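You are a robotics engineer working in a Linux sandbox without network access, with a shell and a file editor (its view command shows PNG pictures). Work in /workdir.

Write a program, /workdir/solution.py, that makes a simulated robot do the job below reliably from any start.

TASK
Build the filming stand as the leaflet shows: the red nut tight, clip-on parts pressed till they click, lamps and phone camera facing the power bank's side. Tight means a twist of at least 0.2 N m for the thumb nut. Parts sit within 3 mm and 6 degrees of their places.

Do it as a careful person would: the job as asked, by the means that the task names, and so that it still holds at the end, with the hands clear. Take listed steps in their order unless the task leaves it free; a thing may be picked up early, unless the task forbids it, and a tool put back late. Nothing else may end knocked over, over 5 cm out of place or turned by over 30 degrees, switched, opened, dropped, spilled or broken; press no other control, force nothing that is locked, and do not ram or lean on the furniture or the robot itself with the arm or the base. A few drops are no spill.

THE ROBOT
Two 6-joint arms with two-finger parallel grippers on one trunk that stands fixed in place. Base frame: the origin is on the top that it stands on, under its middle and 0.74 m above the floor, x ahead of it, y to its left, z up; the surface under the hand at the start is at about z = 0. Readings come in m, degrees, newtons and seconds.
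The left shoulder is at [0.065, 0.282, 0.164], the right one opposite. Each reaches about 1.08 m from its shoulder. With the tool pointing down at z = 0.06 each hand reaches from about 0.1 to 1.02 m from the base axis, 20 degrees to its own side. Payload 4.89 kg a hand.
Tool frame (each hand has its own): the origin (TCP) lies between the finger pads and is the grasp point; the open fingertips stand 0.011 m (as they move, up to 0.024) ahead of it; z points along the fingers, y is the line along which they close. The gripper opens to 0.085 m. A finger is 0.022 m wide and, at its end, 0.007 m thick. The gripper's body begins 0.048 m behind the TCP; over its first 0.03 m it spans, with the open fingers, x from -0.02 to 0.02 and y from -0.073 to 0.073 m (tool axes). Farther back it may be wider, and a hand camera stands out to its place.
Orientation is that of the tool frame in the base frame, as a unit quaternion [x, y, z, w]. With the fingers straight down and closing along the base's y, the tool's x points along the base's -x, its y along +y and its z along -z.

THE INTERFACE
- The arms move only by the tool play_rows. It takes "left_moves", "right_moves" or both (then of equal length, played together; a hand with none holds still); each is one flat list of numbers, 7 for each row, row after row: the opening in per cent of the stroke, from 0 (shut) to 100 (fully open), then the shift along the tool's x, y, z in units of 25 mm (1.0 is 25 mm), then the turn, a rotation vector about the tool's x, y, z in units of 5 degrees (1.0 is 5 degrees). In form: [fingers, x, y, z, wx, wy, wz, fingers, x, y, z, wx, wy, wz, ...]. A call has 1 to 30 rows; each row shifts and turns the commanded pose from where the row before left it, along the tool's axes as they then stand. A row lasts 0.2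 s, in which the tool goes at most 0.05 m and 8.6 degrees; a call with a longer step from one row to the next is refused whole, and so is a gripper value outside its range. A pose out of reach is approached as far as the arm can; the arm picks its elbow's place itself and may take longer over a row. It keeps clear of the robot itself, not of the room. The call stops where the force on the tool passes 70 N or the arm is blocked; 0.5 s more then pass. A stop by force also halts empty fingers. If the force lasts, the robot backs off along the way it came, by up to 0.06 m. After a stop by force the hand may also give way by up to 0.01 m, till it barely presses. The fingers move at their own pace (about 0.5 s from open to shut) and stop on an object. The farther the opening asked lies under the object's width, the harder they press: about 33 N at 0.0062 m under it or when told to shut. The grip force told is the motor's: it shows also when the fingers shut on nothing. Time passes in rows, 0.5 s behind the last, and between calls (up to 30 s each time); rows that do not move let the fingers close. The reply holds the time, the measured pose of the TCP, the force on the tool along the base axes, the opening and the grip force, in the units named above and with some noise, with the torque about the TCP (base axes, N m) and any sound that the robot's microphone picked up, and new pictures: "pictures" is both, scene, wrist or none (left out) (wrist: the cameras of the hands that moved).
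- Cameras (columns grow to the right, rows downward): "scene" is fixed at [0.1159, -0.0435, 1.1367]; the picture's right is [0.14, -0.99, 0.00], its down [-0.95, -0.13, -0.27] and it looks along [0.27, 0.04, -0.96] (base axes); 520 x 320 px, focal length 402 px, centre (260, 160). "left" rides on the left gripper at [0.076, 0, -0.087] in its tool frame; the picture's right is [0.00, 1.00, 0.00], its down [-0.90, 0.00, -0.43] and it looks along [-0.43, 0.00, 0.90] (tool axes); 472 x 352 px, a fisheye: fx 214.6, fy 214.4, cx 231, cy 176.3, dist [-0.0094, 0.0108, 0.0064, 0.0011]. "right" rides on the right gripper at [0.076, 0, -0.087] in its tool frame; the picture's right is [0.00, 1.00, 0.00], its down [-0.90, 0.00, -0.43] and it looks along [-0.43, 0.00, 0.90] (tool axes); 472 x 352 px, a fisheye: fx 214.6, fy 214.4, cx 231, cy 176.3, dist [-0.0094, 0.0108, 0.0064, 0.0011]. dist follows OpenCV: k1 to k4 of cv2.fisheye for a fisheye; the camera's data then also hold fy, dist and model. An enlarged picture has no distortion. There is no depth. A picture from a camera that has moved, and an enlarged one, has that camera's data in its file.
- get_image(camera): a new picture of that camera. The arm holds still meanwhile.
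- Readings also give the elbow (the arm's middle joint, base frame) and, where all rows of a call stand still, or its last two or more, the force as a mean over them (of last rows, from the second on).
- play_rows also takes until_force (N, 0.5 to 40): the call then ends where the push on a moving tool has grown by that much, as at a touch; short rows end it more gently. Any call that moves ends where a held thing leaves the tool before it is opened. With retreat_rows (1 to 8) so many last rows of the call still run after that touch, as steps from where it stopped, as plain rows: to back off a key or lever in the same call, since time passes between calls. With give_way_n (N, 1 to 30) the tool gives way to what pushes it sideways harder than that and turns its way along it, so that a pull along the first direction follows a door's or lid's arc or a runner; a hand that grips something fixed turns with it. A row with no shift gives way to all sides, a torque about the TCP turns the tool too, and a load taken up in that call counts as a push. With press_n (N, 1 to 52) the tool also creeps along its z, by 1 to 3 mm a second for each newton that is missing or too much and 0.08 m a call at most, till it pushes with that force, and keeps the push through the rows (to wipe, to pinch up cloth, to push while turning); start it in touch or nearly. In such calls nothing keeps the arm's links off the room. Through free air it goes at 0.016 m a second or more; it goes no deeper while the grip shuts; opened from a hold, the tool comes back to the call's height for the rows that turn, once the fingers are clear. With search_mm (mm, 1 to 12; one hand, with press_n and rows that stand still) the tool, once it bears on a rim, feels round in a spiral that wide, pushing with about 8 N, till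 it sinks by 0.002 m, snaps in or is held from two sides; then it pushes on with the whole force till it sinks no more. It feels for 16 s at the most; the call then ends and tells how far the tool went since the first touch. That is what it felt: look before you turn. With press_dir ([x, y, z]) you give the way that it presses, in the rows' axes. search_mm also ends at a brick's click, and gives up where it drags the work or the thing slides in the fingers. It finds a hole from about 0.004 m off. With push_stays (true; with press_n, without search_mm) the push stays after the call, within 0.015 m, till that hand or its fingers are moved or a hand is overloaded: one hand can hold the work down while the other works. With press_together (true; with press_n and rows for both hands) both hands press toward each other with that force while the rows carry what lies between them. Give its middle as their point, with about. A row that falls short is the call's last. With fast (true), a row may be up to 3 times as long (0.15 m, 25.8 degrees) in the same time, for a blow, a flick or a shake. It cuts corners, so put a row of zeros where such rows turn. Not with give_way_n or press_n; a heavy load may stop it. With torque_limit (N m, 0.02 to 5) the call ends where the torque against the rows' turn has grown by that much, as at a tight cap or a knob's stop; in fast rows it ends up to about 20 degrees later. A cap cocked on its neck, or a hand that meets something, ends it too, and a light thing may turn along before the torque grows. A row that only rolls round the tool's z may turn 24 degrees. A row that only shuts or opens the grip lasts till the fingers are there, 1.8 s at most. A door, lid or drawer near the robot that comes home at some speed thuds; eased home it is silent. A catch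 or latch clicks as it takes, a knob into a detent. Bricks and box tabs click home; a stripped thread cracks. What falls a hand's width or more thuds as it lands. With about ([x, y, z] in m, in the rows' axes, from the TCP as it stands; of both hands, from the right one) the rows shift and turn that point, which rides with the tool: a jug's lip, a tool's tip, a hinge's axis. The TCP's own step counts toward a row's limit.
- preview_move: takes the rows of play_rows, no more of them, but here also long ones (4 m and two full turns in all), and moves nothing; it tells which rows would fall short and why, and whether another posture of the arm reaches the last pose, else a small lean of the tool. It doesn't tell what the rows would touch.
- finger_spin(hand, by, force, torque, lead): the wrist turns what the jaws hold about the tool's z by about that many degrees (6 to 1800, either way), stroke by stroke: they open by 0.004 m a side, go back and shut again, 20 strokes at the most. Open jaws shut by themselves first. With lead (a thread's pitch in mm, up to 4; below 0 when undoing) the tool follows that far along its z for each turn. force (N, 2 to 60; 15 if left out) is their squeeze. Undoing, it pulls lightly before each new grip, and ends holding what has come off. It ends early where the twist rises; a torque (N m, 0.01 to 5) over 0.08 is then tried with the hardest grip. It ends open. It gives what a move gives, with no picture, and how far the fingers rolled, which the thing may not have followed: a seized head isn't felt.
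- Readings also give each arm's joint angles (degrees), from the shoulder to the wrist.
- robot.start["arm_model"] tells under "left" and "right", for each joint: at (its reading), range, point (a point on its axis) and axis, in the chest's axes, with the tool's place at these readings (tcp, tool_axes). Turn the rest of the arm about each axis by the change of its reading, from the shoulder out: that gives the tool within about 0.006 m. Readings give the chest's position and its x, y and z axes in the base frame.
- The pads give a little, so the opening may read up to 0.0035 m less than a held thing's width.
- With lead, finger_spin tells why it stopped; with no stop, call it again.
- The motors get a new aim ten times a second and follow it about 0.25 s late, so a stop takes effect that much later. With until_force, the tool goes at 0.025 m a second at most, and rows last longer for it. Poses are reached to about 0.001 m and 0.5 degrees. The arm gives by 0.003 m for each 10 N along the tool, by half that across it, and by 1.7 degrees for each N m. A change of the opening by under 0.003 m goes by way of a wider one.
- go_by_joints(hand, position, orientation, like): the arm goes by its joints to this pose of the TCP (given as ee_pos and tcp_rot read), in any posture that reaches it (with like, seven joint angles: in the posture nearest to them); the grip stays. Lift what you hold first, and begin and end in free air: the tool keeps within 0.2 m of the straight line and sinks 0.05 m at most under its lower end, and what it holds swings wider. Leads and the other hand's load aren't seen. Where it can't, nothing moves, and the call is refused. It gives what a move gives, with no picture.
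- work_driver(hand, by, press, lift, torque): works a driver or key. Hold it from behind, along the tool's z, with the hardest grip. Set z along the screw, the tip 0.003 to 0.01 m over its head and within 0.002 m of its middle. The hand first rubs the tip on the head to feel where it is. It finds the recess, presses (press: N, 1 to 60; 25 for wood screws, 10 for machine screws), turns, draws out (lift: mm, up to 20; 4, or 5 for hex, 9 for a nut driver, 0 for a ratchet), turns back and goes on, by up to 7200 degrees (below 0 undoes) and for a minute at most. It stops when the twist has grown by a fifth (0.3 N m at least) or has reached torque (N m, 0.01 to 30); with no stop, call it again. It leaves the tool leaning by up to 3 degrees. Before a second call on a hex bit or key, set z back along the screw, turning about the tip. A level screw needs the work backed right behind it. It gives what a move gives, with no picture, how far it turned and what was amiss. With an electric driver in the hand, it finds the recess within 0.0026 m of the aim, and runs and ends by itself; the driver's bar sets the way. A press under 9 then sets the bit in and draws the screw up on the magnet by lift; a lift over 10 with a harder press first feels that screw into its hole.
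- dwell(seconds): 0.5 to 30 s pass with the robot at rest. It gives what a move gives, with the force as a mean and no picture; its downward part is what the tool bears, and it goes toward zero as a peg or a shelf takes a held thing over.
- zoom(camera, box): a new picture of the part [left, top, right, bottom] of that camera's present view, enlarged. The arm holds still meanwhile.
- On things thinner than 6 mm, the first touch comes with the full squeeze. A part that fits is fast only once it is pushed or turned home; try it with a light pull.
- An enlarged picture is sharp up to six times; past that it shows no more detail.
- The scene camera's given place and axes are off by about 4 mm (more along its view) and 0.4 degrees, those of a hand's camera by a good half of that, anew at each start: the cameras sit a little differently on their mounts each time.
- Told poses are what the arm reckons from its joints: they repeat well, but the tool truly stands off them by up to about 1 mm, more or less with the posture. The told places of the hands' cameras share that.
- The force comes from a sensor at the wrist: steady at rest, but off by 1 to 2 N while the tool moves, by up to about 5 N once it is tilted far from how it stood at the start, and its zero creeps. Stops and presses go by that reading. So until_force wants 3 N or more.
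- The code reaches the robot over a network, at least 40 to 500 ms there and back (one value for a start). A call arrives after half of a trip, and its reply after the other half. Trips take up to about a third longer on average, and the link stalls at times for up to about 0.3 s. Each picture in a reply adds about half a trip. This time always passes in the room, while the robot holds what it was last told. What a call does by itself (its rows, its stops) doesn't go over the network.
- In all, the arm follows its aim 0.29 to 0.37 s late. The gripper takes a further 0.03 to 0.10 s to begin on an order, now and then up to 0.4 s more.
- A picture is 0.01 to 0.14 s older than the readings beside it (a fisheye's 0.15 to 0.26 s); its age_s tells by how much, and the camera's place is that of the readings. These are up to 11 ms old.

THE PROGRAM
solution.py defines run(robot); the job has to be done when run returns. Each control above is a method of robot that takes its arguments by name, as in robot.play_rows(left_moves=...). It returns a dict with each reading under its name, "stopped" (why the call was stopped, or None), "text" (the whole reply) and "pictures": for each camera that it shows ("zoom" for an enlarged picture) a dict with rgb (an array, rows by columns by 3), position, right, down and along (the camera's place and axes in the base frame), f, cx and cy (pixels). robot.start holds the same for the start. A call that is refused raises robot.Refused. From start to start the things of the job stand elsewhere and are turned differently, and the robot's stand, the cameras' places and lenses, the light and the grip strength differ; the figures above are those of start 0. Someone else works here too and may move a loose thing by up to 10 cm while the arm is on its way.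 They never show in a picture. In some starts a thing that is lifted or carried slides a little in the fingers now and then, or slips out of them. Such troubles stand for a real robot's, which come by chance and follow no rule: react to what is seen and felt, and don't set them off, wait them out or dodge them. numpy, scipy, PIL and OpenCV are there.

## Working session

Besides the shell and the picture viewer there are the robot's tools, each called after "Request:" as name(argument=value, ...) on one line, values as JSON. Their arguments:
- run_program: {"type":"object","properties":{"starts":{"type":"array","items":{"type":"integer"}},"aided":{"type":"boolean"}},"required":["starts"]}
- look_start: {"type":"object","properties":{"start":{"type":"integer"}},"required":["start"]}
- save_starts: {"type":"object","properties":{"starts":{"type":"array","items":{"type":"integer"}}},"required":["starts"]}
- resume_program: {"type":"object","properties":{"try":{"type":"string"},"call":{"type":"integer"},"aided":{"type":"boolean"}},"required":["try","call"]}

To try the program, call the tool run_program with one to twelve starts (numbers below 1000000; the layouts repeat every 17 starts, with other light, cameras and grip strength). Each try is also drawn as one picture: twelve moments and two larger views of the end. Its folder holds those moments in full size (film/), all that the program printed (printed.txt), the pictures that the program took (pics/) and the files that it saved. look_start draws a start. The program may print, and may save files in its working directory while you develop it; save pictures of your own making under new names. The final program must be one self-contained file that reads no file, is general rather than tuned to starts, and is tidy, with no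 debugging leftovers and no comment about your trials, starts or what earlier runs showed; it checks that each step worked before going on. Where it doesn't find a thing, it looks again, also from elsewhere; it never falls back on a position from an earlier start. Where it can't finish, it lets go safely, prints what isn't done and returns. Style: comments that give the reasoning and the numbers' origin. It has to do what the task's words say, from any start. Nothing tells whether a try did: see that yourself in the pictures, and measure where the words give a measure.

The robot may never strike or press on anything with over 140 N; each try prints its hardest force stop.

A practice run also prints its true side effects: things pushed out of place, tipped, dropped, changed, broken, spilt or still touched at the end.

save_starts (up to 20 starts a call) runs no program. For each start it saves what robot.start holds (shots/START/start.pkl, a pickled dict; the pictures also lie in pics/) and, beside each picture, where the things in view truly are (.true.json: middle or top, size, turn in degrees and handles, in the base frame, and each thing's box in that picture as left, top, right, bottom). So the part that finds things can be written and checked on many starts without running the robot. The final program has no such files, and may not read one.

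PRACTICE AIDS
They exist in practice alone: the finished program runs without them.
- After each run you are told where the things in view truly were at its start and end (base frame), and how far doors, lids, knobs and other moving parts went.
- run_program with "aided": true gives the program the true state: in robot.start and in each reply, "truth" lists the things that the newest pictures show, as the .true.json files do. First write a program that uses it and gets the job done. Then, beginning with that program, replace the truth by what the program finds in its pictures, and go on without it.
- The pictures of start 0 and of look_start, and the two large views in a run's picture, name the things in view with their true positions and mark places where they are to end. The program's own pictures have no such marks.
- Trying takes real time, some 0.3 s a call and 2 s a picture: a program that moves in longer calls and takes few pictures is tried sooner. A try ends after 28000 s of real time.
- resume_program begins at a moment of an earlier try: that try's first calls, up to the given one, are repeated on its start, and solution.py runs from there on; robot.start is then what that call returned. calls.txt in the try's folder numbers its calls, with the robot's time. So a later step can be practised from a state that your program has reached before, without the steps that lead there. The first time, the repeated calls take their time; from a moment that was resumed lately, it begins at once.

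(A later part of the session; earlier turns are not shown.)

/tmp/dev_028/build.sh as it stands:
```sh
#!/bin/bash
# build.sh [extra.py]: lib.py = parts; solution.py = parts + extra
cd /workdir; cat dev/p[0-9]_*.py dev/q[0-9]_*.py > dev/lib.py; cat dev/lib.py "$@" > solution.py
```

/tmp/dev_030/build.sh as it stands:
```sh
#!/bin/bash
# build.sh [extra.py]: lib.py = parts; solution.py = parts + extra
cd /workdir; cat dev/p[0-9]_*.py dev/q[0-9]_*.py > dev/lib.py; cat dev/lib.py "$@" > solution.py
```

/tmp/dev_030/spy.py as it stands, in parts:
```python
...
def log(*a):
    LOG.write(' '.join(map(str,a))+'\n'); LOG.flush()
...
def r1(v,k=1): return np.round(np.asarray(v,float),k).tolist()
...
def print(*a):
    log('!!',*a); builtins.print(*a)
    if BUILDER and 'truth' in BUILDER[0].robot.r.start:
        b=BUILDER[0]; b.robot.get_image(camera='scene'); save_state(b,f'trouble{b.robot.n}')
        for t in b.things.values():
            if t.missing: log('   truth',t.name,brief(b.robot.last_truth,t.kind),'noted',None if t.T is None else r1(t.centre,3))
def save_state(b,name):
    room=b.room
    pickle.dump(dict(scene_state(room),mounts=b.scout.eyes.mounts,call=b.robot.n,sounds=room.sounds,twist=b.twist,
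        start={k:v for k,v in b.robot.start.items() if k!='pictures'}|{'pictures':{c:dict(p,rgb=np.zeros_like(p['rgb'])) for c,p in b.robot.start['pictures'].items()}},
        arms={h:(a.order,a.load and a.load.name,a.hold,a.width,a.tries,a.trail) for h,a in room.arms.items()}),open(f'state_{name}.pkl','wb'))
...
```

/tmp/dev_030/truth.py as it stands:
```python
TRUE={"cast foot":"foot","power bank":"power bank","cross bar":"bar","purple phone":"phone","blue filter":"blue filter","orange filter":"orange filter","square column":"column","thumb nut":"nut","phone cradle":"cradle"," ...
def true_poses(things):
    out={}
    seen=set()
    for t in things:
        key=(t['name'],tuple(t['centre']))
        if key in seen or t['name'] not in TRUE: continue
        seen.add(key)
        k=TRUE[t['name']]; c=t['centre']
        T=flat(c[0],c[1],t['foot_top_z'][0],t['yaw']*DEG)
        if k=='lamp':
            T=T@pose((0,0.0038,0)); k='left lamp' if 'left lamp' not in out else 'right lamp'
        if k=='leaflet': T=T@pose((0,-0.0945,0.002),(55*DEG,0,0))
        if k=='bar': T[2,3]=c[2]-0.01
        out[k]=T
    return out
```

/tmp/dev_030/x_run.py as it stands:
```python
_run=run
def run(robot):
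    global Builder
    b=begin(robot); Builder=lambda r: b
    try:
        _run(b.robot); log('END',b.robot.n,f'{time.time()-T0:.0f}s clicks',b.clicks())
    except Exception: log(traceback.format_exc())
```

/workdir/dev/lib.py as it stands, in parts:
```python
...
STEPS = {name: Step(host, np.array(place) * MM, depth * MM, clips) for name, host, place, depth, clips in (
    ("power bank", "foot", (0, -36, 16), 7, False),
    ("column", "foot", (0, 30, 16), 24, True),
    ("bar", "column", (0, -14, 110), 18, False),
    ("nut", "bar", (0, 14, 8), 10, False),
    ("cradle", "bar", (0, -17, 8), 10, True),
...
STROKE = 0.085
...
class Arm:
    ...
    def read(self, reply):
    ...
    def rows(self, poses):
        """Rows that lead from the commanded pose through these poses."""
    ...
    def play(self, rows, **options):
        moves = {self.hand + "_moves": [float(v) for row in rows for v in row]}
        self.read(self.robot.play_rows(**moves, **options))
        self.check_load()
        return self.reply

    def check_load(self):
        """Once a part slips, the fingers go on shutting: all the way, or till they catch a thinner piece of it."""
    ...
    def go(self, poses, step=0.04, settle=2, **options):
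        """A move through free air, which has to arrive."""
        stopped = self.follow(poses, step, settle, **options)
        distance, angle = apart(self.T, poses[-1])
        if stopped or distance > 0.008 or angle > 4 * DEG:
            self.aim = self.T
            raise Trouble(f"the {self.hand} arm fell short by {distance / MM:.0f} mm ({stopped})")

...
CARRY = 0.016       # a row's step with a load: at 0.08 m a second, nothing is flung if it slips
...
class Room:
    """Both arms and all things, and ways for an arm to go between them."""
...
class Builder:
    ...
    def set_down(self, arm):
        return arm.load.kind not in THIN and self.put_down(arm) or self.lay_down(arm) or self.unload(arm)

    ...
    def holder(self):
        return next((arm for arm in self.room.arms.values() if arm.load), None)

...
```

```bash
cd /workdir; cat > /tmp/sl.py <<'E'
import pickle,glob,re,numpy as np
for d in sorted(glob.glob('runs/02[4678]_*')+glob.glob('runs/030_*')):
    try: L=open(d+'/log.txt').read().split('\n')
    except: continue
    for i,l in enumerate(L):
        if 'slipped out' in l or 'slid, and' in l:
            prev=[x for x in L[max(0,i-6):i] if x.startswith('   #') and 'preview' not in x]
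            nxt=[x for x in L[i+1:i+14] if 'spot' in x or 'truth' in x]
            print(d[5:],l[17:50],'|',(prev[-1][:75] if prev else ''),'|',[x[:120] for x in nxt if 'truth' in x][:1])
E
python3 /tmp/sl.py | head -c 6000; cat dev/q1_plan.py | head -c 16000
```

```text
024_start51 the blue filter slipped out of th |    #595 t1077 l  p[414.0, 425.2, 117.7] F[0.1, -0.4, -0.3] M[0.06, 0.08, -0 | ["   truth blue filter [([0.414, 0.425, 0.044], -93.0, 'tilt', 0, [0.01, 0.078])] noted [0.414, 0.425, 0.074]"]
024_start52 the bar slipped out of the finger |    #164 t301 r  p[370.0, 5.4, 183.4] F[-0.1, -0.5, 0.6] M[0.06, -0.04, 0.01 | ["   truth bar [([0.375, 0.014, 0.01], -115.0, 'tilt', 0, [0.0, 0.02])] noted [0.37, 0.005, 0.171]"]
024_start56 the power bank slipped out of the |    #62 t93 l  p[312.8, 35.6, 84.1] F[0.2, -0.2, 0.1] M[0.03, 0.04, 0.0] w0. | ["   truth power bank [([0.324, 0.035, 0.031], 83.0, 'tilt', 12, [0.016, 0.047])] noted [0.313, 0.036, 0.059]"]
024_start57 the column slipped out of the fin |    #113 t196 l  p[357.1, -86.2, 271.8] F[0.2, 0.4, -0.1] M[-0.05, 0.01, -0. | ["   truth column [([0.433, 0.024, 0.064], 122.0, 'tilt', 0, [0.0, 0.129])] noted [0.357, -0.086, 0.215]"]
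027_start72 the column slipped out of the fin |  | ["   truth column [([0.258, 0.308, 0.067], -108.0, 'tilt', 1, [0.002, 0.131])] noted [0.26, 0.308, 0.093]"]
027_start78 the microphone slipped out of the |    #736 t895 l  p[134.3, -320.8, 126.8] F[0.1, 0.6, 1.0] M[-0.05, -0.02, 0. | ["   truth microphone [([0.195, -0.336, 0.011], 41.0, 'tilt', 95, [-0.005, 0.027])] noted [0.125, -0.33, 0.12]"]
027_start78 the right lamp slipped out of the |    #1214 t1769 r {'until_force': 10} p[398.5, -203.3, 101.9] F[-0.7, -0.7,  | ["   truth right lamp [([0.351, -0.197, 0.029], 179.0, 'tilt', 97, [0.008, 0.051]), ([0.595, -0.202, 0.026], 179.0, 'tilt'"]
028_start85 the nut slipped out of the finger |    #224 t334 r  p[234.4, -37.4, 137.3] F[0.2, -0.8, -0.1] M[0.11, 0.01, 0.0 | ["   truth nut [([0.234, -0.036, 0.006], 26.0, 'tilt', 0, [0.0, 0.011])] noted [0.235, -0.037, 0.114]"]
028_start87 the column slipped out of the fin |    #107 t182 l  p[537.2, 241.5, 152.4] F[0.4, 0.3, 2.8] M[-0.08, 0.06, -0.0 | ["   truth column [([0.54, 0.239, 0.064], 162.0, 'tilt', 0, [0.0, 0.128])] noted [0.537, 0.242, 0.095]"]
028_start88 the power bank slipped out of the |    #59 t101 r  p[255.2, 191.1, 92.2] F[-0.2, 0.0, -0.1] M[0.02, -0.01, 0.0] | ["   truth power bank [([0.236, 0.256, 0.011], -16.0, 'tilt', 0, [0.0, 0.022])] noted [0.255, 0.191, 0.072]"]
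028_start90 the nut slipped out of the finger |    #407 t793 r  p[313.4, 2.5, 200.2] F[-0.4, 0.1, 0.3] M[-0.01, -0.02, -0.0 | ["   truth nut [([0.314, 0.002, 0.147], 91.0, 'tilt', 0, [0.142, 0.153])] noted [0.313, 0.002, 0.174]"]
030_start101 the power bank slipped out of the |    #59 t92 l  p[170.9, 64.8, 91.4] F[0.5, 0.0, 0.0] M[0.0, 0.05, 0.0] w0.0  | ["   truth power bank [([0.133, 0.08, 0.011], 81.0, 'tilt', 0, [0.0, 0.022])] noted [0.171, 0.065, 0.071]"]
030_start101 the power bank slipped out of the |    #137 t246 l  p[317.3, 16.8, 81.9] F[-0.7, -0.1, -1.1] M[0.1, -0.11, -0.0 | ["   truth power bank [([0.316, 0.04, 0.027], 93.0, 'tilt', 180, [0.016, 0.038])] noted [0.316, 0.039, 0.059]"]
030_start101 the power bank slipped out of the |    #178 t343 l  p[314.8, 39.7, 80.2] F[-0.3, 0.2, -0.2] M[0.0, -0.01, -0.01 | ["   truth power bank [([0.315, 0.04, 0.027], 93.0, 'tilt', 180, [0.016, 0.038])] noted [0.315, 0.04, 0.057]"]
030_start101 the nut slipped out of the finger |    #405 t760 r  p[353.5, -61.5, 167.7] F[-0.1, 0.3, -0.4] M[-0.01, -0.03, - | ["   truth nut [([0.377, -0.095, 0.006], 165.0, 'tilt', 0, [0.0, 0.011])] noted [0.354, -0.061, 0.146]"]
030_start101 the blue filter slipped out of th |    #825 t1537 l  p[332.1, 345.2, 117.1] F[0.2, -0.8, -0.9] M[0.09, 0.03, -0 | ["   truth blue filter [([0.332, 0.347, 0.044], -81.0, 'tilt', 0, [0.01, 0.078])] noted [0.332, 0.345, 0.074]"]
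030_start95 the blue filter slipped out of th |    #736 t1085 l  p[380.6, 412.5, 118.0] F[0.9, 0.0, 0.2] M[-0.04, 0.13, -0. | ["   truth blue filter [([0.381, 0.413, 0.044], -94.0, 'tilt', 0, [0.01, 0.078])] noted [0.38, 0.412, 0.074]"]
030_start97 the bar slipped out of the finger |    #253 t486 l  p[444.8, -11.2, 160.7] F[0.1, 0.2, 0.8] M[-0.03, -0.02, 0.0 | ["   truth bar [([0.476, -0.03, 0.022], -122.0, 'tilt', 0, [0.012, 0.032])] noted [0.442, -0.011, 0.15]"]
030_start97 the nut slipped out of the finger |    #407 t753 r  p[319.5, -120.6, 58.6] F[-1.0, 0.0, -0.9] M[-0.05, -0.07, - | ["   truth nut [([0.318, -0.118, 0.006], -104.0, 'tilt', 0, [0.0, 0.011])] noted [0.32, -0.121, 0.036]"]
# ----------------------------------------------------------------------------
# Choosing a hand and a grip
# ----------------------------------------------------------------------------

# For each part, the best first: the direction of the closing line (0: along the part's y),
# the width there and the place (x, y, the fingers' lowest height) of the grip, in mm. The
# heights leave 2 mm or more over the rim, rail or walls that stand round the mounted part.
GRIPS = {
    "power bank": [(0, 44, (x, 0, 9)) for x in (0, 15, -15)],
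    "column": [(0, 36, (0, 0, 98)), (0, 20, (0, 0, 60))],
    "bar": [(0, 56, (x, 0, z)) for x, z in ((0, 1.5), (0, 3), (0, 4.5), (18, 1.5), (-18, 1.5))],
    "nut": [(0, 27, (0, 0, 4.5))],
    "microphone": [(0, 16, (0, 0, 42))],
    "cradle": [(0, 20, (x, 0, 14)) for x in (0, 14, -14)] + [(90, 72, (0, 0, 14))],
    "lamp": [(90, 54, (0, 0, 38)), (0, 26, (0, 0, 44))],
    "windshield": [(0, 32, (0, 0, 8))],
    "blue filter": [(0, 3, (0, 0, 53))],
    "orange filter": [(0, 3, (0, 0, 53))],
    "phone": [(0, 8, (x, 0, 36)) for x in (0, 16, -16)],
}
# In how many turns about its z a part is the same; the round ones are tried every 30 degrees.
TURNS = {"power bank": 2, "column": 4, "nut": 12, "microphone": 12, "cradle": 2, "windshield": 12,
         "blue filter": 2, "orange filter": 2}
REVERSIBLE = ("nut", "blue filter", "orange filter")  # the same upside down
WELL_BACK = 0.12  # this far behind their grips, two hands that share a part are free of each other
STAND_OFF = 0.07  # this far behind the grip, the hand's camera looks straight at the part
LIFT = 0.03       # takes a part out of the block's 18 mm deep slots


def opened(width):
    """The opening for a part of this width: 6 mm a side to spare, many times a close look's
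    error; half of that at the bar, which may lie askew with one edge on the table."""
    return width + (0.006 if width > 0.055 else 0.012)


class Grip:
    """A way to hold a part. G is the tool's pose in the part's frame; only a firm grip serves to mount it."""

    def __init__(self, G, width, cost, firm):
        self.G, self.width, self.cost, self.firm = G, width, cost, firm

    def fits(self, shape):
        """Whether nothing but the pads touches the part."""
        return shape_gap(shape, inv(self.G), gripper(round(self.width / MM) + 3)[1]) > MM


@functools.cache
def grips(kind):
    """The firm grips on a part, the plainest first."""
    found = []
    for rank, (heading, width, place) in enumerate(GRIPS[kind]):
        for flip, tilt in itertools.product((0,) if kind in TURNS else (0, 180), range(-90, 91, 15)):
            # The grip's place is 8 mm up the pads; tilted, their 11 mm wide corner hangs lowest.
            middle = (np.array(place) + (0, 0, 8 * np.cos(tilt * DEG) + 11 * abs(np.sin(tilt * DEG)))) * MM
            G = tool_down(middle, (heading + flip) * DEG, tilt * DEG) @ pose((0, 0, 8 * MM - fingertip(width * MM)))
            found.append(Grip(G, width * MM, rank + abs(tilt) / 15, True))
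    return sorted((grip for grip in found if grip.fits(SHAPES[kind])), key=lambda grip: grip.cost)


def pinches(thing):
    """Grips from above on a part as it lies, the surest first. Their cost
    weighs the part's leverage on the pads against the length that these touch."""
    skin = thing.shape.skin(0.0015)
    middle, up, found = skin.mean(0), thing.T[2, :3], []
    height = apply(thing.T, middle)[2] - max(apply(thing.T, skin)[:, 2].min(), 0)  # over what it lies on
    for axis, angle, way in itertools.product(range(3), np.arange(0, 360, 15) * DEG, (1, -1)):
        y, z = way * np.eye(3)[axis], np.cos(angle) * np.eye(3)[axis - 1] + np.sin(angle) * np.eye(3)[axis - 2]
        if abs(up @ y) > 0.75 or up @ z > -0.45:
            continue
        R = np.array([np.cross(y, z), y, z]).T
        local = (skin - middle) @ R
        for side, back in itertools.product((0, 0.009, -0.009, 0.018, -0.018, 0.03, -0.03), (0, 0.005, 0.011, 0.02)):
            between_pads = local[abs(local[:, 0] - side) < 0.011]
            if not len(between_pads):
                continue
            # The fingertips go 10 mm past the part's middle, or till their corners nearly touch the ground.
            reach = abs(between_pads[:, 1]).max() + 0.0135
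            floor = height + side * (up @ R[:, 0]) - abs(up @ R)[:2] @ (0.011, reach)
            tip = min(0.01, (floor - 0.3 * MM) / -(up @ z)) - back
            held = between_pads[(between_pads[:, 2] < tip) & (between_pads[:, 2] > tip - 0.0375)]
            if not len(held):
                continue
            low, high = held[:, 1].min(), held[:, 1].max()
            faces = [held[abs(held[:, 1] - level) < 0.6 * MM][:, ::2] for level in (low, high)]
            start, end = np.max([face.min(0) for face in faces], axis=0), np.min([face.max(0) for face in faces], axis=0)
            length, bite = np.linalg.norm(end - start), tip - start[1]
            if 0.002 < high - low < STROKE - 0.008 and (end - start).min() > -MM and length > 0.005 and bite > 0.002:
                G = pose(middle + R @ (side, (low + high) / 2, tip - fingertip(high - low)), Rotation.from_matrix(R).as_rotvec())
                cost = (np.linalg.norm(start + end) / 2 + 0.015) / length + 0.004 / bite + 2 * abs(up @ y) + 1 + up @ z
                found.append(Grip(G, high - low, cost, False))
    return sorted((grip for grip in found if grip.fits(thing.shape)), key=lambda grip: grip.cost)


def likenesses(thing, T):
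    """The poses in which a thing looks and fits as it does at T."""
    count = TURNS.get(thing.kind, 1)
    poses = [T @ flat(0, 0, 0, 2 * np.pi * k / count) for k in range(count)]
    if thing.kind in REVERSIBLE:
        poses += [S @ pose(2 * thing.shape.centre, (np.pi, 0, 0)) for S in poses]
    return poses


def backed(T, by):
    return T @ pose((0, 0, -by))


def access(room, arm, thing, T, G, width, lift):
    """The least gap round the hand when it comes to the thing at T (or leaves it) along
    the fingers, and when it lifts it (or lowers it) by so much. G is the tool's pose on it."""
    at, others, least = T @ G, room.standing(thing), 0.01
    if at[2, 2] > 0.4:
        return -1.0
    stages = [(backed(at, d), opened(width), others + [(thing.shape, T)]) for d in (0, STAND_OFF, 0.015, 0.04)]
    stages += [(raised(at, h), width, others) for h in (0, lift, lift / 2)]
    for tool, opening, things in stages:
        least = min(least, room.gap(arm, Posture(arm, tool, opening), things))
        if least < 0.8 * MM:
            return -1.0
    # From there the part has to get away, straight up or back along the fingers.
    ways = [[move(raised(at, lift), d) for d in (0.03, 0.06)] for move in (raised, backed)]
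    free = any(all(room.gap(arm, Posture(arm, tool, width, thing, inv(G)), others) > 0.002 for tool in way) for way in ways)
    return least if free else -1.0


def berths(room, arm, thing, T, G, width, lift, alike=True):
    """T and those of the poses like it at which the hand has access to the thing, as (effort, pose, joints).
    Room round the fingers counts most, then a posture well within the joints' ranges."""
    found = []
    for S in likenesses(thing, T) if alike else [T]:
        gap = access(room, arm, thing, S, G, width, lift)
        if gap > 0:
            q = arm.linkage.joints(S @ G)
            found.append((abs(q[5]) / 2 + 1.5 * abs(q[0]) - gap / MM, S, q))
    return found


def roomy(room, arm, tool, width):
    """Whether the robot's body and the other arm leave room for a grip with the tool at this pose."""
    postures = [Posture(arm, backed(tool, d), opened(width)) for d in (0, STAND_OFF)]
    return room.has_room(arm, postures) and room.allows(arm, tool)


def plans(room, thing, source, choices, onward):
    """Ways to take a thing from a pose with one of the chosen grips, the best first: (arm, grip, its
    pose at the source, at the goal). onward(arm, G, width) gives the berths at the goal."""
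    known = {}

    def has_room(arm, grip, T):
        key = arm, grip, T.tobytes()
        if key not in known:
            known[key] = roomy(room, arm, T @ grip.G, grip.width)
        return known[key]

    for _, group in itertools.groupby(choices, key=lambda grip: grip.cost):
        found = []
        for grip, arm in itertools.product(group, room.arms.values()):
            starts = berths(room, arm, thing, source, grip.G, grip.width, LIFT, grip.firm)
            ends = onward(arm, grip.G, grip.width) if starts else []
            found += [(a + b + np.abs(qa - qb).max(), arm, grip, A, B)
                      for (a, A, qa), (b, B, qb) in itertools.product(starts, ends)]
        for _, arm, grip, A, B in sorted(found, key=lambda plan: plan[0]):
            if has_room(arm, grip, A) and has_room(arm, grip, B):
                known[arm, grip, A.tobytes()] = False  # each way to grip it is given once
                yield arm, grip, A, B


def free_spots(room, thing, keep_clear, rest=np.eye(4)):
    """Poses on the open table for a thing that stands as in the rest pose, the
    roomiest first. keep_clear holds points that will be taken later."""
    points = np.vstack([keep_clear] + [t.points for t in room.things.values() if not t.missing and t is not thing])
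    points = points[::3] * (1, 1, 0) + (0, 0, 0.002)
    found = []
    for x, y in itertools.product(np.arange(0.24, 0.57, 0.04), np.arange(-0.44, 0.45, 0.04)):
        for yaw in np.arange(0, 360 / (TURNS.get(thing.kind, 1) if rest[2, 2] > 0.9 else 1), 45):
            T = flat(x, y, 0, yaw * DEG) @ rest
            found.append((shape_gap(thing.shape, T, points, within=0.09) - 0.03 * np.hypot(x - 0.42, y), T))
    return [T for merit, T in sorted(found, key=lambda pair: -pair[0]) if merit > 0.01]


def shoves(room, thing):
    """Ways to push a part with the shut fingertips to where it has more room: (arm, the tool's pose behind it, the shift)."""
    others, points, found = room.standing(thing), thing.points, []
    shadow = np.vstack([apply(T, shape.skin(0.01)) for shape, T in others + POST[:1]])[:, :2]
    for angle, length in itertools.product(np.arange(0, 360, 15) * DEG, (0.05, 0.09)):
        way = np.array([np.cos(angle), np.sin(angle), 0])
        end = points[::5, :2] + length * way[:2]
        if (end > (0.12, -0.5)).all() and (end < (0.6, 0.5)).all():
            blocked = any(shape_gap(shape, T, points + way * s * length + (0, 0, 0.004), within=MM) < -MM
                          for shape, T in others for s in (0.2, 0.5, 1))
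            bases = min(np.linalg.norm(end - arm.linkage.base[:2], axis=1).min() - 0.14 for arm in room.arms.values())
            found.append((min(cdist(end, shadow).min(), bases, 0.04) - 0.05 * length - blocked, way, length))
    for _, way, length in sorted(found, key=lambda shove: -shove[0])[:16]:
        for tilt, yaw, arm in itertools.product((0, 30, -30, 55, -55), range(0, 180, 30), room.arms.values()):
            at = tool_down((*thing.centre[:2], 0), np.arctan2(*way[1::-1]) + yaw * DEG, tilt * DEG) @ pose((0, 0, -fingertip(0)))
            at = raised(at, points[:, 2].min() + 0.7 * MM - apply(at, gripper(0)[1])[:, 2].min())
            behind = (moved(at, -way * d) for d in np.arange(0.01, 0.2, 0.004))
            start = next(T for T in behind if shape_gap(gripper(0)[0], T, points, within=0.004) > 0.003)
            stages = [(backed(start, d), others + [(thing.shape, thing.T)]) for d in (0, 0.02, STAND_OFF)]
            stages += [(backed(moved(start, way * s * length), d), others) for s, d in ((0.5, 0), (1, 0), (1, 0.03))]
            if all(room.gap(arm, Posture(arm, T, 0), things) > 0.8 * MM for T, things in stages):
                yield arm, start, way * length
                break


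def hands_gap(A, a, B, b):
    """The gap between two grippers at these poses and openings; their cameras count as balls."""
    (shape_a, points_a), (shape_b, points_b) = gripper(round(a / MM)), gripper(round(b / MM))
    cameras = np.linalg.norm(apply(A, (0.08, 0, -0.1)) - apply(B, (0.08, 0, -0.1))) - 0.07
    return min(cameras, shape_gap(shape_a, A, apply(B, points_b), within=0.01), shape_gap(shape_b, B, apply(A, points_a), within=0.01))


def meetings(room, arm, thing, G, width, H, width_there):
    """Poses in mid-air at which this hand can hold a thing at G and the other one at H, the lowest and easiest first."""
    other, things, dice, found = room.other(arm), room.standing(thing), np.random.default_rng(2), []
    for turn, at in zip(Rotation.random(1500, dice).as_rotvec(), dice.uniform((0.25, -0.3, 0.08), (0.56, 0.3, 0.4), (1500, 3))):
        T = pose(at, turn) @ pose(-thing.shape.centre)
        if max((T @ G)[2, 2], (T @ H)[2, 2]) < 0.4:
            a = arm.linkage.joints(T @ G)
            b = None if a is None else other.linkage.joints(T @ H)
            if b is not None:  # A wrist that is nearly stretched out turns fast.
                found.append((10 * at[2] + sum(np.cos(q[4]) ** 4 + abs(q[5]) / 4 for q in (a, b)), T))
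    for _, T in sorted(found, key=lambda pair: pair[0]):
        givers = [Posture(arm, backed(T @ G, d), opened(width), thing if d == 0 else None, inv(G)) for d in (0, WELL_BACK)]
        takers = [Posture(other, backed(T @ H, d), opened(width_there), thing if d == 0 else None, inv(H)) for d in (0, WELL_BACK)]
        if all(room.gap(one, posture, things) > TRAVEL_GAP + 0.005 for one, pair in ((arm, givers), (other, takers)) for posture in pair):
            gaps = [ball_gap(a[0].balls, part) for a, b in ((givers, takers), (takers, givers)) for part in (b[0].links, b[1].balls)]
            if min(gaps) > 2 * ARM_GAP:
                yield T


def relays(room, arm, thing, G, width, serves):
    """Ways for the other hand to take over a thing that this one holds at G, with a firm grip that serves:
    (that grip, the thing's pose at the meeting, the pose like that one to which the grip applies)."""
    for grip in grips(thing.kind):
        for like in likenesses(thing, np.eye(4)):
            H = like @ grip.G
            stages = [(G, width, backed(H, d), opened(grip.width)) for d in (0, 0.02, 0.045, STAND_OFF)]
            stages += [(backed(G, d), opened(width), H, grip.width) for d in (0, 0.02, 0.045)]
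            if all(hands_gap(*stage) > 2 * MM for stage in stages):
                if not serves(grip):
                    break
                for T in itertools.islice(meetings(room, arm, thing, G, width, H, grip.width), 3):
                    yield grip, T, T @ like
```

```bash
cd /workdir; cat > dev/x_drop2.py <<'E'
# injected drops in mid-carry; then the normal recovery
DROPS=[]; DICE=[None]
def descend(arm,path,_d=Room.descend):
    thing=arm.load
    if thing and thing.name in DROPS and len(path)>4:
        DROPS.remove(thing.name); k=int(DICE[0].integers(max(2,len(path)//5),len(path)-1))
        arm.go(path[:k],step=CARRY,settle=0)
        log('DROP',thing.name,'from',r1(thing.centre,3),f'{k}/{len(path)}')
        arm.load=None; arm.order=min(arm.width+0.012,STROKE); arm.play(arm.rows([arm.aim]*3)); arm.order=0; arm.play(arm.rows([arm.aim]*4))
        arm.load=thing; arm.check_load()
    return _d(arm,path)
Room.descend=staticmethod(descend)
_mount2=Builder.mount
def mount2(self,thing):
    h=self.things[STEPS[thing.name].host]
    if not (h.host or h.name=='foot'): log('SKIP',thing.name); return
    try: _mount2(self,thing)
    except Trouble as e:
        log('FAILED',thing.name,e); builtins.print('FAILED',thing.name,e); save_state(self,f'failed{self.robot.n}')
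        a=self.holder()
        if a: self.set_down(a)
Builder.mount=mount2
_run2=run
def run(robot):
    LIMIT[:]=4500,3400
    DICE[0]=np.random.default_rng(int(robot.start['pictures']['scene']['rgb'].astype(int).sum()))
    pool=[['column','microphone','cradle'],['left lamp','right lamp','windshield'],['blue filter','orange filter','phone','phone']]
    DROPS[:]=[str(DICE[0].choice(p)) for p in pool]; log('DROPS',DROPS)
    _run2(robot)
E
dev/build.sh dev/truth.py dev/spy.py dev/x_run.py dev/x_drop2.py && python3 -c "import solution; print('ok')"; sed -n 60,100p dev/spy.py | cut -c1-260
```

```text
ok
        rec(kind='fit',k=k,views=[v.n for v in self.last_views],mounts=dict(self.eyes.mounts),name=thing.name,whole=False,before=before,after=thing.T,spans={},axes=arm.T,**scene_state(self.room))
    return ok
Scout.look_in_hand=look_in_hand
def fit(self,thing,views,start=None,**spans):
    before=thing.T; fit=_fit(self,thing,views,start,**spans); k=next(_count); axes=None; searched=3
    log(f"  look{k} {thing.name}{' held' if axes is not None else '+' if thing.shape is not self.room.things[thing.name].shape else ''}: {diff(before,fit.T,axes)} score {fit.score:.2f} sup {fit.support:.2f} seen {fit.seen:.2f} f{views[-1].f:.0f}")
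    rec(kind='fit',k=k,views=[v.n for v in views],mounts=dict(self.eyes.mounts),name=thing.name,whole=thing is not self.room.things[thing.name],before=before,after=fit.T,spans=spans,axes=axes,searched=searched,**scene_state(self.room))
    return fit
Scout.fit=fit
TRUE={'cast foot':'foot','power bank':'power bank','cross bar':'bar','purple phone':'phone','blue filter':'blue filter','orange filter':'orange filter','square column':'column','thumb nut':'nut','phone cradle':'cradle','video lamp':'lamp','microphone':'microph
def brief(ts,kind): return [(t['centre'],t['yaw'],'tilt',t.get('tilt'),t['foot_top_z']) for t in ts if TRUE.get(t['name'])==kind]
_spot=Scout.spot
def spot(self,thing,views,area,fallen=False):
    state=scene_state(self.room); merit=[]
    global locate; _locate=locate
    def l2(*a,**k): r=_locate(*a,**k); merit.append(r[:2]); return r
    locate=l2
    try: ok=_spot(self,thing,views,area,fallen)
    finally: locate=_locate
    rec(kind='spot',views=[v.n for v in views],mounts=dict(self.eyes.mounts),name=thing.name,area=area,fallen=fallen,ok=ok,after=thing.T,**state)
    msg=f"  spot {thing.name} {r1(merit,2)} {len(views)}v {ok} {r1(thing.centre,3) if ok else ''} yaw {yaw_of(thing.T)/DEG if ok else 0:.0f} lean {lean_of(thing.T)/DEG if ok else 0:.0f}"
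    truth=self.room.robot.r.start.get('truth')
    if len(views)>10 and truth and 'true_poses' in globals():
        tr=true_poses(things_of(truth)); W=[tr[n] for n in tr if n==thing.name or (thing.kind=='lamp' and 'lamp' in n)]
        if W:
            if thing.kind=='lamp' and not ok:
                W=[max(W,key=lambda W:min([1]+[np.linalg.norm(W[:3,3]-t.T[:3,3]) for t in self.room.things.values() if t.kind=='lamp' and not t.missing]))]
            W=min(W,key=lambda W:np.linalg.norm(W[:3,3]-thing.T[:3,3])) if ok else W[0]
            sym=360/{'bar rest':2}.get(thing.kind,TURNS.get(thing.kind,1))
            d=np.linalg.norm(apply(W,thing.shape.centre)-thing.centre)/MM if ok else 999
            a=0 if not ok or thing.shape.round.all() else ((yaw_of(thing.T)-yaw_of(W))/DEG+sym/2)%sym-sym/2
            if d>4 and thing.kind!='leaflet' or abs(a)>4 or d>15:
                log(msg,f'*** WRONG {d:.0f} mm {a:.0f} deg')
                if globals().get('SUBST') and thing.kind not in('bar',): self.room.shift(thing,W); ok=True
            return ok
    log(msg,'truth',brief(self.room.robot.last_truth,thing.kind)); return ok
Scout.spot=spot
def traced(cls,name,before=None,after=None):
    f=getattr(cls,name)
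    def g(self,*a,**k):
        if before: before(self,*a,**k)
```

Request:
run_program(starts=[102,103,104,105,106,107,108,109], aided=true)

```text
start 102: the program ran to its end; ended at 2178 s after 1204 calls; force stops 0; side effects: none; picture: runs/031_start102/film.png
truly, at the start (base frame, m): cast foot middle [0.326, 0.092, 0.02], turned -178.0 degrees; power bank middle [0.317, 0.432, 0.011], turned -46.0 degrees; cross bar middle [0.481, -0.046, 0.022], turned -95.0 degrees; purple phone middle [0.472, 0.379, 0.043], turned -93.0 degrees; blue filter middle [0.414, 0.425, 0.044], turned -93.0 degrees; orange filter middle [0.41, 0.343, 0.044], turned -93.0 degrees; square column middle [0.295, 0.258, 0.064], turned 81.0 degrees; thumb nut middle [0.235, -0.036, 0.006], turned 50.0 degrees; phone cradle middle [0.12, 0.237, 0.016], turned 71.0 degrees; video lamp middle [0.218, -0.382, 0.033], turned 37.0 degrees; video lamp middle [0.367, -0.06, 0.033], turned 48.0 degrees; microphone middle [0.355, -0.203, 0.038], turned 62.0 degrees; foam windshield middle [0.186, -0.279, 0.02], turned -81.0 degrees; slotted block middle [0.441, 0.345, 0.014], turned -93.0 degrees; leaflet middle [0.686, 0.161, 0.133], turned -92.0 degrees; bar rest middle [0.481, -0.046, 0.006], turned -95.0 degrees
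truly, at the end (base frame, m): cast foot middle [0.326, 0.092, 0.02], turned -177.0 degrees; power bank middle [0.325, 0.128, 0.027], turned -177.0 degrees; cross bar middle [0.327, 0.076, 0.136], turned -177.0 degrees; purple phone middle [0.327, 0.093, 0.182], turned -177.0 degrees; blue filter middle [0.448, 0.094, 0.184], turned 2.0 degrees; square column middle [0.328, 0.062, 0.08], turned -177.0 degrees; thumb nut middle [0.328, 0.062, 0.14], turned 68.0 degrees; phone cradle middle [0.326, 0.093, 0.15], turned 3.0 degrees; video lamp middle [0.205, 0.072, 0.167], turned -178.0 degrees; video lamp middle [0.449, 0.083, 0.167], turned -177.0 degrees; microphone middle [0.268, 0.059, 0.172], turned 100.0 degrees; foam windshield middle [0.268, 0.059, 0.205], turned 3.0 degrees
Trying again: the column slipped out of the fingers.
Trying again: the column and its place can't be made out.
Trying again: the fingers closed to 0 mm at the left lamp.
Trying again: the windshield slipped out of the fingers.
Trying again: the blue filter slipped out of the fingers.
Trying again: the blue filter slipped out of the fingers.
Trying again: the blue filter had to be pushed to where a hand can get at it.
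Trying again: the fingers closed to 0 mm at the blue filter.
The stand is built.
VERDICT ok

start 103: the program ran to its end; ended at 2745 s after 1348 calls; force stops 0; side effects: none; picture: runs/031_start103/film.png
truly, at the start (base frame, m): cast foot middle [0.221, -0.011, 0.02], turned -112.0 degrees; power bank middle [0.21, 0.339, 0.011], turned 176.0 degrees; cross bar middle [0.461, -0.032, 0.022], turned -92.0 degrees; purple phone middle [0.427, 0.343, 0.043], turned -86.0 degrees; blue filter middle [0.364, 0.382, 0.044], turned -86.0 degrees; orange filter middle [0.369, 0.3, 0.044], turned -86.0 degrees; square column middle [0.496, 0.276, 0.064], turned -154.0 degrees; thumb nut middle [0.545, -0.257, 0.006], turned 92.0 degrees; phone cradle middle [0.375, 0.111, 0.016], turned -132.0 degrees; video lamp middle [0.452, -0.428, 0.033], turned 26.0 degrees; video lamp middle [0.338, -0.382, 0.033], turned 169.0 degrees; microphone middle [0.277, -0.281, 0.038], turned 18.0 degrees; foam windshield middle [0.175, -0.327, 0.02], turned 98.0 degrees; leaflet middle [0.669, 0.025, 0.133], turned -90.0 degrees; bar rest middle [0.461, -0.032, 0.006], turned -92.0 degrees; slotted block middle [0.399, 0.306, 0.014], turned -86.0 degrees
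truly, at the end (base frame, m): cast foot middle [0.221, -0.011, 0.02], turned -112.0 degrees; power bank middle [0.188, 0.002, 0.027], turned 68.0 degrees; cross bar middle [0.236, -0.017, 0.136], turned -112.0 degrees; purple phone middle [0.22, -0.011, 0.182], turned -112.0 degrees; blue filter middle [0.28, 0.18, 0.002], turned -107.0 degrees; orange filter middle [0.177, -0.124, 0.184], turned -112.0 degrees; square column middle [0.248, -0.022, 0.08], turned 158.0 degrees; thumb nut middle [0.248, -0.022, 0.14], turned 84.0 degrees; phone cradle middle [0.22, -0.01, 0.15], turned -112.0 degrees; video lamp middle [0.281, 0.096, 0.167], turned -113.0 degrees; video lamp middle [0.188, -0.129, 0.167], turned -112.0 degrees; microphone middle [0.227, -0.078, 0.172], turned 50.0 degrees; foam windshield middle [0.227, -0.078, 0.205], turned 139.0 degrees
Trying again: the column slipped out of the fingers.
Trying again: the bar slipped out of the fingers.
Trying again: the right lamp slipped out of the fingers.
Trying again: the blue filter is no longer where it was.
Trying again: the blue filter slipped out of the fingers.
Trying again: the fingers closed to 0 mm at the blue filter.
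Trying again: the fingers closed to 0 mm at the blue filter.
Trying again: the fingers closed to 0 mm at the blue filter.
Trying again: the fingers closed to 0 mm at the blue filter.
Trying again: the fingers closed to 0 mm at the blue filter.
Trying again: the fingers closed to 0 mm at the blue filter.
Trying again: the fingers closed to 0 mm at the blue filter.
Trying again: the fingers closed to 0 mm at the blue filter.
Trying again: the fingers closed to 0 mm at the blue filter.
Trying again: the fingers closed to 1 mm at the blue filter.
FAILED blue filter 12 tries at the blue filter failed
Trying again: the phone is no longer where it was.
Not done: the blue filter isn't mounted.
VERDICT ['blue filter 199.1mm yaw 5 tilt 90']

start 104: the program ran to its end; ended at 1713 s after 940 calls; force stops 0; side effects: none; picture: runs/031_start104/film.png
truly, at the start (base frame, m): cast foot middle [0.346, -0.03, 0.02], turned 94.0 degrees; power bank middle [0.113, -0.029, 0.011], turned -70.0 degrees; cross bar middle [0.407, -0.187, 0.019], turned 179.0 degrees; purple phone middle [0.44, 0.282, 0.043], turned -94.0 degrees; blue filter middle [0.384, 0.329, 0.044], turned -94.0 degrees; orange filter middle [0.378, 0.247, 0.044], turned -94.0 degrees; square column middle [0.537, 0.242, 0.064], turned 165.0 degrees; thumb nut middle [0.191, 0.042, 0.006], turned -41.0 degrees; phone cradle middle [0.174, 0.299, 0.016], turned -150.0 degrees; video lamp middle [0.426, -0.329, 0.033], turned 18.0 degrees; video lamp middle [0.32, -0.503, 0.033], turned 137.0 degrees; microphone middle [0.145, -0.32, 0.038], turned 12.0 degrees; foam windshield middle [0.168, -0.229, 0.02], turned 53.0 degrees; leaflet middle [0.695, -0.117, 0.133], turned -86.0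 degrees; slotted block middle [0.408, 0.249, 0.014], turned -94.0 degrees; bar rest middle [0.484, -0.088, 0.006], turned -91.0 degrees
truly, at the end (base frame, m): cast foot middle [0.346, -0.03, 0.02], turned 94.0 degrees; power bank middle [0.381, -0.027, 0.027], turned -86.0 degrees; cross bar middle [0.33, -0.031, 0.136], turned 94.0 degrees; purple phone middle [0.347, -0.029, 0.182], turned 94.0 degrees; blue filter middle [0.352, -0.151, 0.184], turned -86.0 degrees; orange filter middle [0.335, 0.092, 0.184], turned -86.0 degrees; square column middle [0.316, -0.032, 0.08], turned 94.0 degrees; thumb nut middle [0.316, -0.032, 0.14], turned -75.0 degrees; phone cradle middle [0.347, -0.03, 0.15], turned -86.0 degrees; video lamp middle [0.34, -0.152, 0.167], turned 94.0 degrees; video lamp middle [0.323, 0.091, 0.167], turned 94.0 degrees; microphone middle [0.311, 0.028, 0.172], turned 43.0 degrees; foam windshield middle [0.311, 0.028, 0.205], turned 58.0 degrees
Trying again: the cradle slipped out of the fingers.
Trying again: the windshield slipped out of the fingers.
Trying again: the phone slipped out of the fingers.
The stand is built.
VERDICT ok

start 105: the program ran to its end; ended at 1800 s after 989 calls; force stops 0; side effects: none; picture: runs/031_start105/film.png
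truly, at the start (base frame, m): cast foot middle [0.229, -0.072, 0.02], turned 83.0 degrees; power bank middle [0.214, 0.311, 0.011], turned -8.0 degrees; cross bar middle [0.432, -0.139, 0.018], turned 71.0 degrees; purple phone middle [0.406, 0.297, 0.043], turned -91.0 degrees; blue filter middle [0.347, 0.341, 0.044], turned -91.0 degrees; orange filter middle [0.345, 0.259, 0.044], turned -91.0 degrees; square column middle [0.493, 0.218, 0.064], turned 4.0 degrees; thumb nut middle [0.305, -0.395, 0.006], turned -154.0 degrees; phone cradle middle [0.264, 0.091, 0.016], turned -168.0 degrees; video lamp middle [0.17, -0.279, 0.033], turned -57.0 degrees; video lamp middle [0.43, -0.365, 0.033], turned -35.0 degrees; microphone middle [0.32, -0.304, 0.038], turned -81.0 degrees; foam windshield middle [0.496, -0.388, 0.02], turned -8.0 degrees; leaflet middle [0.684, -0.047, 0.133], turned -95.0 degrees; bar rest middle [0.483, -0.157, 0.006], turned -86.0 degrees; slotted block middle [0.375, 0.262, 0.014], turned -91.0 degrees
truly, at the end (base frame, m): cast foot middle [0.229, -0.072, 0.02], turned 83.0 degrees; power bank middle [0.265, -0.076, 0.027], turned -97.0 degrees; cross bar middle [0.213, -0.07, 0.136], turned 83.0 degrees; purple phone middle [0.23, -0.072, 0.182], turned 83.0 degrees; blue filter middle [0.211, -0.193, 0.184], turned -97.0 degrees; orange filter middle [0.241, 0.049, 0.184], turned -97.0 degrees; square column middle [0.199, -0.068, 0.08], turned -97.0 degrees; thumb nut middle [0.199, -0.068, 0.14], turned -126.0 degrees; phone cradle middle [0.23, -0.072, 0.15], turned 83.0 degrees; video lamp middle [0.2, -0.191, 0.167], turned 83.0 degrees; video lamp middle [0.23, 0.051, 0.167], turned 83.0 degrees; microphone middle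 [0.206, -0.009, 0.172], turned -29.0 degrees; foam windshield middle [0.206, -0.009, 0.205], turned 64.0 degrees
Trying again: the power bank slipped out of the fingers.
Trying again: the column slid, and hangs by 8 mm between the fingers.
Trying again: the bar slipped out of the fingers.
Trying again: the left lamp slipped out of the fingers.
Trying again: the blue filter is no longer where it was.
Trying again: the orange filter slipped out of the fingers.
The stand is built.
VERDICT ok

start 106: the program ran to its end; ended at 3419 s after 1996 calls; force stops 1, the hardest at 70 N; side effects: fs phone is still touched; picture: runs/031_start106/film.png
truly, at the start (base frame, m): cast foot middle [0.332, -0.026, 0.02], turned -126.0 degrees; power bank middle [0.246, 0.202, 0.011], turned -135.0 degrees; cross bar middle [0.55, 0.123, 0.016], turned -89.0 degrees; purple phone middle [0.447, 0.367, 0.043], turned -82.0 degrees; blue filter middle [0.382, 0.402, 0.044], turned -82.0 degrees; orange filter middle [0.393, 0.321, 0.044], turned -82.0 degrees; square column middle [0.26, 0.308, 0.064], turned -108.0 degrees; thumb nut middle [0.171, 0.087, 0.006], turned 142.0 degrees; phone cradle middle [0.183, 0.475, 0.016], turned -55.0 degrees; video lamp middle [0.145, -0.043, 0.033], turned 84.0 degrees; video lamp middle [0.312, -0.226, 0.033], turned -15.0 degrees; microphone middle [0.409, -0.223, 0.038], turned 103.0 degrees; foam windshield middle [0.545, -0.238, 0.02], turned -2.0 degrees; bar rest middle [0.49, -0.007, 0.006], turned -90.0 degrees; leaflet middle [0.714, 0.033, 0.133], turned -88.0 degrees; slotted block middle [0.422, 0.329, 0.014], turned -82.0 degrees
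truly, at the end (base frame, m): cast foot middle [0.332, -0.025, 0.02], turned -126.0 degrees; power bank middle [0.303, -0.005, 0.027], turned -126.0 degrees; cross bar middle [0.345, -0.035, 0.136], turned -124.0 degrees; purple phone middle [0.333, -0.027, 0.198], turned -124.0 degrees; blue filter middle [0.403, 0.072, 0.184], turned -124.0 degrees; orange filter middle [0.266, -0.128, 0.184], turned -124.0 degrees; square column middle [0.357, -0.043, 0.08], turned -126.0 degrees; thumb nut middle [0.357, -0.043, 0.14], turned 151.0 degrees; phone cradle middle [0.329, -0.027, 0.15], turned -124.0 degrees; video lamp middle [0.275, -0.135, 0.167], turned -124.0 degrees; video lamp middle [0.413, 0.066, 0.167], turned -124.0 degrees; microphone middle [0.324, -0.093, 0.172], turned 104.0 degrees; foam windshield middle [0.324, -0.093, 0.205], turned 23.0 degrees; bar rest middle [0.49, -0.007, 0.006], turned -90.0 degrees; leaflet middle [0.714, 0.033, 0.133], turned -88.0 degrees; slotted block middle [0.421, 0.33, 0.014], turned -83.0 degrees
Trying again: the bar is no longer where it was.
Trying again: the cradle slipped out of the fingers.
Trying again: the windshield slipped out of the fingers.
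Trying again: the phone slipped out of the fingers.
Trying again: the fingers closed to 0 mm at the phone.
Trying again: the fingers closed to 0 mm at the phone.

start 107: the program ran to its end; ended at 2372 s after 1102 calls; force stops 0; side effects: none; picture: runs/031_start107/film.png
truly, at the start (base frame, m): cast foot middle [0.349, 0.03, 0.02], turned -99.0 degrees; power bank middle [0.301, 0.171, 0.011], turned -178.0 degrees; cross bar middle [0.503, -0.117, 0.022], turned -100.0 degrees; purple phone middle [0.453, 0.332, 0.043], turned -89.0 degrees; blue filter middle [0.393, 0.374, 0.044], turned -89.0 degrees; orange filter middle [0.394, 0.292, 0.044], turned -89.0 degrees; square column middle [0.545, 0.317, 0.064], turned -172.0 degrees; thumb nut middle [0.329, -0.111, 0.006], turned 137.0 degrees; phone cradle middle [0.322, 0.26, 0.016], turned 102.0 degrees; video lamp middle [0.316, -0.301, 0.033], turned -157.0 degrees; video lamp middle [0.218, -0.415, 0.033], turned -66.0 degrees; microphone middle [0.41, -0.258, 0.038], turned -112.0 degrees; foam windshield middle [0.367, -0.197, 0.02], turned 121.0 degrees; bar rest middle [0.503, -0.117, 0.006], turned -100.0 degrees; leaflet middle [0.684, 0.019, 0.133], turned -93.0 degrees; slotted block middle [0.424, 0.296, 0.014], turned -89.0 degrees
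truly, at the end (base frame, m): cast foot middle [0.349, 0.03, 0.02], turned -99.0 degrees; power bank middle [0.314, 0.036, 0.027], turned 82.0 degrees; cross bar middle [0.365, 0.028, 0.136], turned -100.0 degrees; purple phone middle [0.348, 0.032, 0.182], turned -100.0 degrees; blue filter middle [0.372, 0.15, 0.184], turned -100.0 degrees; orange filter middle [0.331, -0.09, 0.184], turned 80.0 degrees; square column middle [0.379, 0.026, 0.08], turned 171.0 degrees; thumb nut middle [0.378, 0.026, 0.14], turned 122.0 degrees; phone cradle middle [0.348, 0.031, 0.15], turned -100.0 degrees; video lamp middle [0.343, -0.092, 0.167], turned -100.0 degrees; video lamp middle [0.384, 0.149, 0.167], turned -100.0 degrees; microphone middle [0.369, -0.033, 0.172], turned -79.0 degrees; foam windshield middle [0.369, -0.033, 0.205], turned 142.0 degrees
Trying again: the fingers closed to 0 mm at the power bank.
Trying again: the cradle slipped out of the fingers.
Trying again: the right lamp slipped out of the fingers.
Trying again: the blue filter is no longer where it was.
Trying again: the orange filter slipped out of the fingers.
Trying again: the phone is no longer where it was.
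Trying again: the phone slipped out of the fingers.
The stand is built.
VERDICT ['orange filter 2.1mm yaw -1 tilt 180']

start 108: the program ran to its end; ended at 1812 s after 976 calls; force stops 0; side effects: none; picture: runs/031_start108/film.png
truly, at the start (base frame, m): cast foot middle [0.301, -0.086, 0.02], turned -85.0 degrees; power bank middle [0.127, -0.05, 0.011], turned 161.0 degrees; cross bar middle [0.44, -0.165, 0.022], turned -89.0 degrees; purple phone middle [0.375, 0.304, 0.043], turned -93.0 degrees; blue filter middle [0.317, 0.35, 0.044], turned -93.0 degrees; orange filter middle [0.313, 0.268, 0.044], turned -93.0 degrees; square column middle [0.48, 0.303, 0.064], turned 177.0 degrees; thumb nut middle [0.261, -0.28, 0.006], turned -140.0 degrees; phone cradle middle [0.121, 0.122, 0.016], turned -8.0 degrees; video lamp middle [0.181, -0.38, 0.033], turned 136.0 degrees; video lamp middle [0.298, -0.355, 0.033], turned 78.0 degrees; microphone middle [0.131, -0.185, 0.038], turned -58.0 degrees; foam windshield middle [0.14, -0.132, 0.02], turned 84.0 degrees; leaflet middle [0.632, 0.053, 0.133], turned -91.0 degrees; bar rest middle [0.44, -0.165, 0.006], turned -89.0 degrees; slotted block middle [0.343, 0.271, 0.014], turned -93.0 degrees
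truly, at the end (base frame, m): cast foot middle [0.301, -0.086, 0.02], turned -85.0 degrees; power bank middle [0.265, -0.09, 0.027], turned 95.0 degrees; cross bar middle [0.317, -0.085, 0.136], turned -85.0 degrees; purple phone middle [0.301, -0.087, 0.182], turned -85.0 degrees; blue filter middle [0.293, 0.035, 0.184], turned -85.0 degrees; orange filter middle [0.315, -0.208, 0.184], turned -86.0 degrees; square column middle [0.331, -0.083, 0.08], turned 95.0 degrees; thumb nut middle [0.331, -0.083, 0.14], turned -144.0 degrees; phone cradle middle [0.3, -0.086, 0.15], turned -85.0 degrees; video lamp middle [0.327, -0.206, 0.167], turned -85.0 degrees; video lamp middle [0.305, 0.037, 0.167], turned -85.0 degrees; microphone middle [0.338, -0.143, 0.172], turned -68.0 degrees; foam windshield middle [0.338, -0.143, 0.205], turned 85.0 degrees
Trying again: the microphone slipped out of the fingers.
Trying again: the left lamp slipped out of the fingers.
Trying again: the right lamp is no longer where it was.
Trying again: the blue filter slipped out of the fingers.
The stand is built.
VERDICT ok

start 109: the program ran to its end; ended at 1802 s after 981 calls; force stops 0; side effects: none; picture: runs/031_start109/film.png
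truly, at the start (base frame, m): cast foot middle [0.219, -0.051, 0.02], turned 163.0 degrees; power bank middle [0.287, 0.246, 0.011], turned 76.0 degrees; cross bar middle [0.486, -0.085, 0.022], turned -90.0 degrees; purple phone middle [0.432, 0.258, 0.043], turned -90.0 degrees; blue filter middle [0.372, 0.301, 0.044], turned -90.0 degrees; orange filter middle [0.372, 0.219, 0.044], turned -90.0 degrees; square column middle [0.59, 0.105, 0.064], turned -48.0 degrees; thumb nut middle [0.372, -0.256, 0.006], turned -18.0 degrees; phone cradle middle [0.086, 0.205, 0.016], turned -131.0 degrees; video lamp middle [0.275, -0.45, 0.033], turned -31.0 degrees; video lamp middle [0.258, -0.225, 0.033], turned 43.0 degrees; microphone middle [0.371, -0.074, 0.038], turned 30.0 degrees; foam windshield middle [0.381, -0.157, 0.02], turned 148.0 degrees; leaflet middle [0.666, -0.159, 0.133], turned -97.0 degrees; bar rest middle [0.486, -0.085, 0.006], turned -90.0 degrees; slotted block middle [0.402, 0.223, 0.014], turned -90.0 degrees
truly, at the end (base frame, m): cast foot middle [0.219, -0.051, 0.02], turned 163.0 degrees; power bank middle [0.229, -0.017, 0.027], turned -17.0 degrees; cross bar middle [0.215, -0.066, 0.136], turned 163.0 degrees; purple phone middle [0.219, -0.05, 0.182], turned 164.0 degrees; blue filter middle [0.336, -0.088, 0.184], turned 163.0 degrees; orange filter middle [0.102, -0.019, 0.184], turned 164.0 degrees; square column middle [0.21, -0.08, 0.08], turned -107.0 degrees; thumb nut middle [0.21, -0.08, 0.14], turned -13.0 degrees; phone cradle middle [0.219, -0.05, 0.15], turned 164.0 degrees; video lamp middle [0.332, -0.1, 0.167], turned 163.0 degrees; video lamp middle [0.098, -0.03, 0.167], turned 164.0 degrees; microphone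 middle [0.153, -0.064, 0.172], turned 21.0 degrees; foam windshield middle [0.153, -0.064, 0.205], turned 150.0 degrees
Trying again: the column slipped out of the fingers.
Trying again: the left lamp slipped out of the fingers.
Trying again: the windshield slipped out of the fingers.
Trying again: the phone slipped out of the fingers.
The stand is built.
VERDICT ok
```

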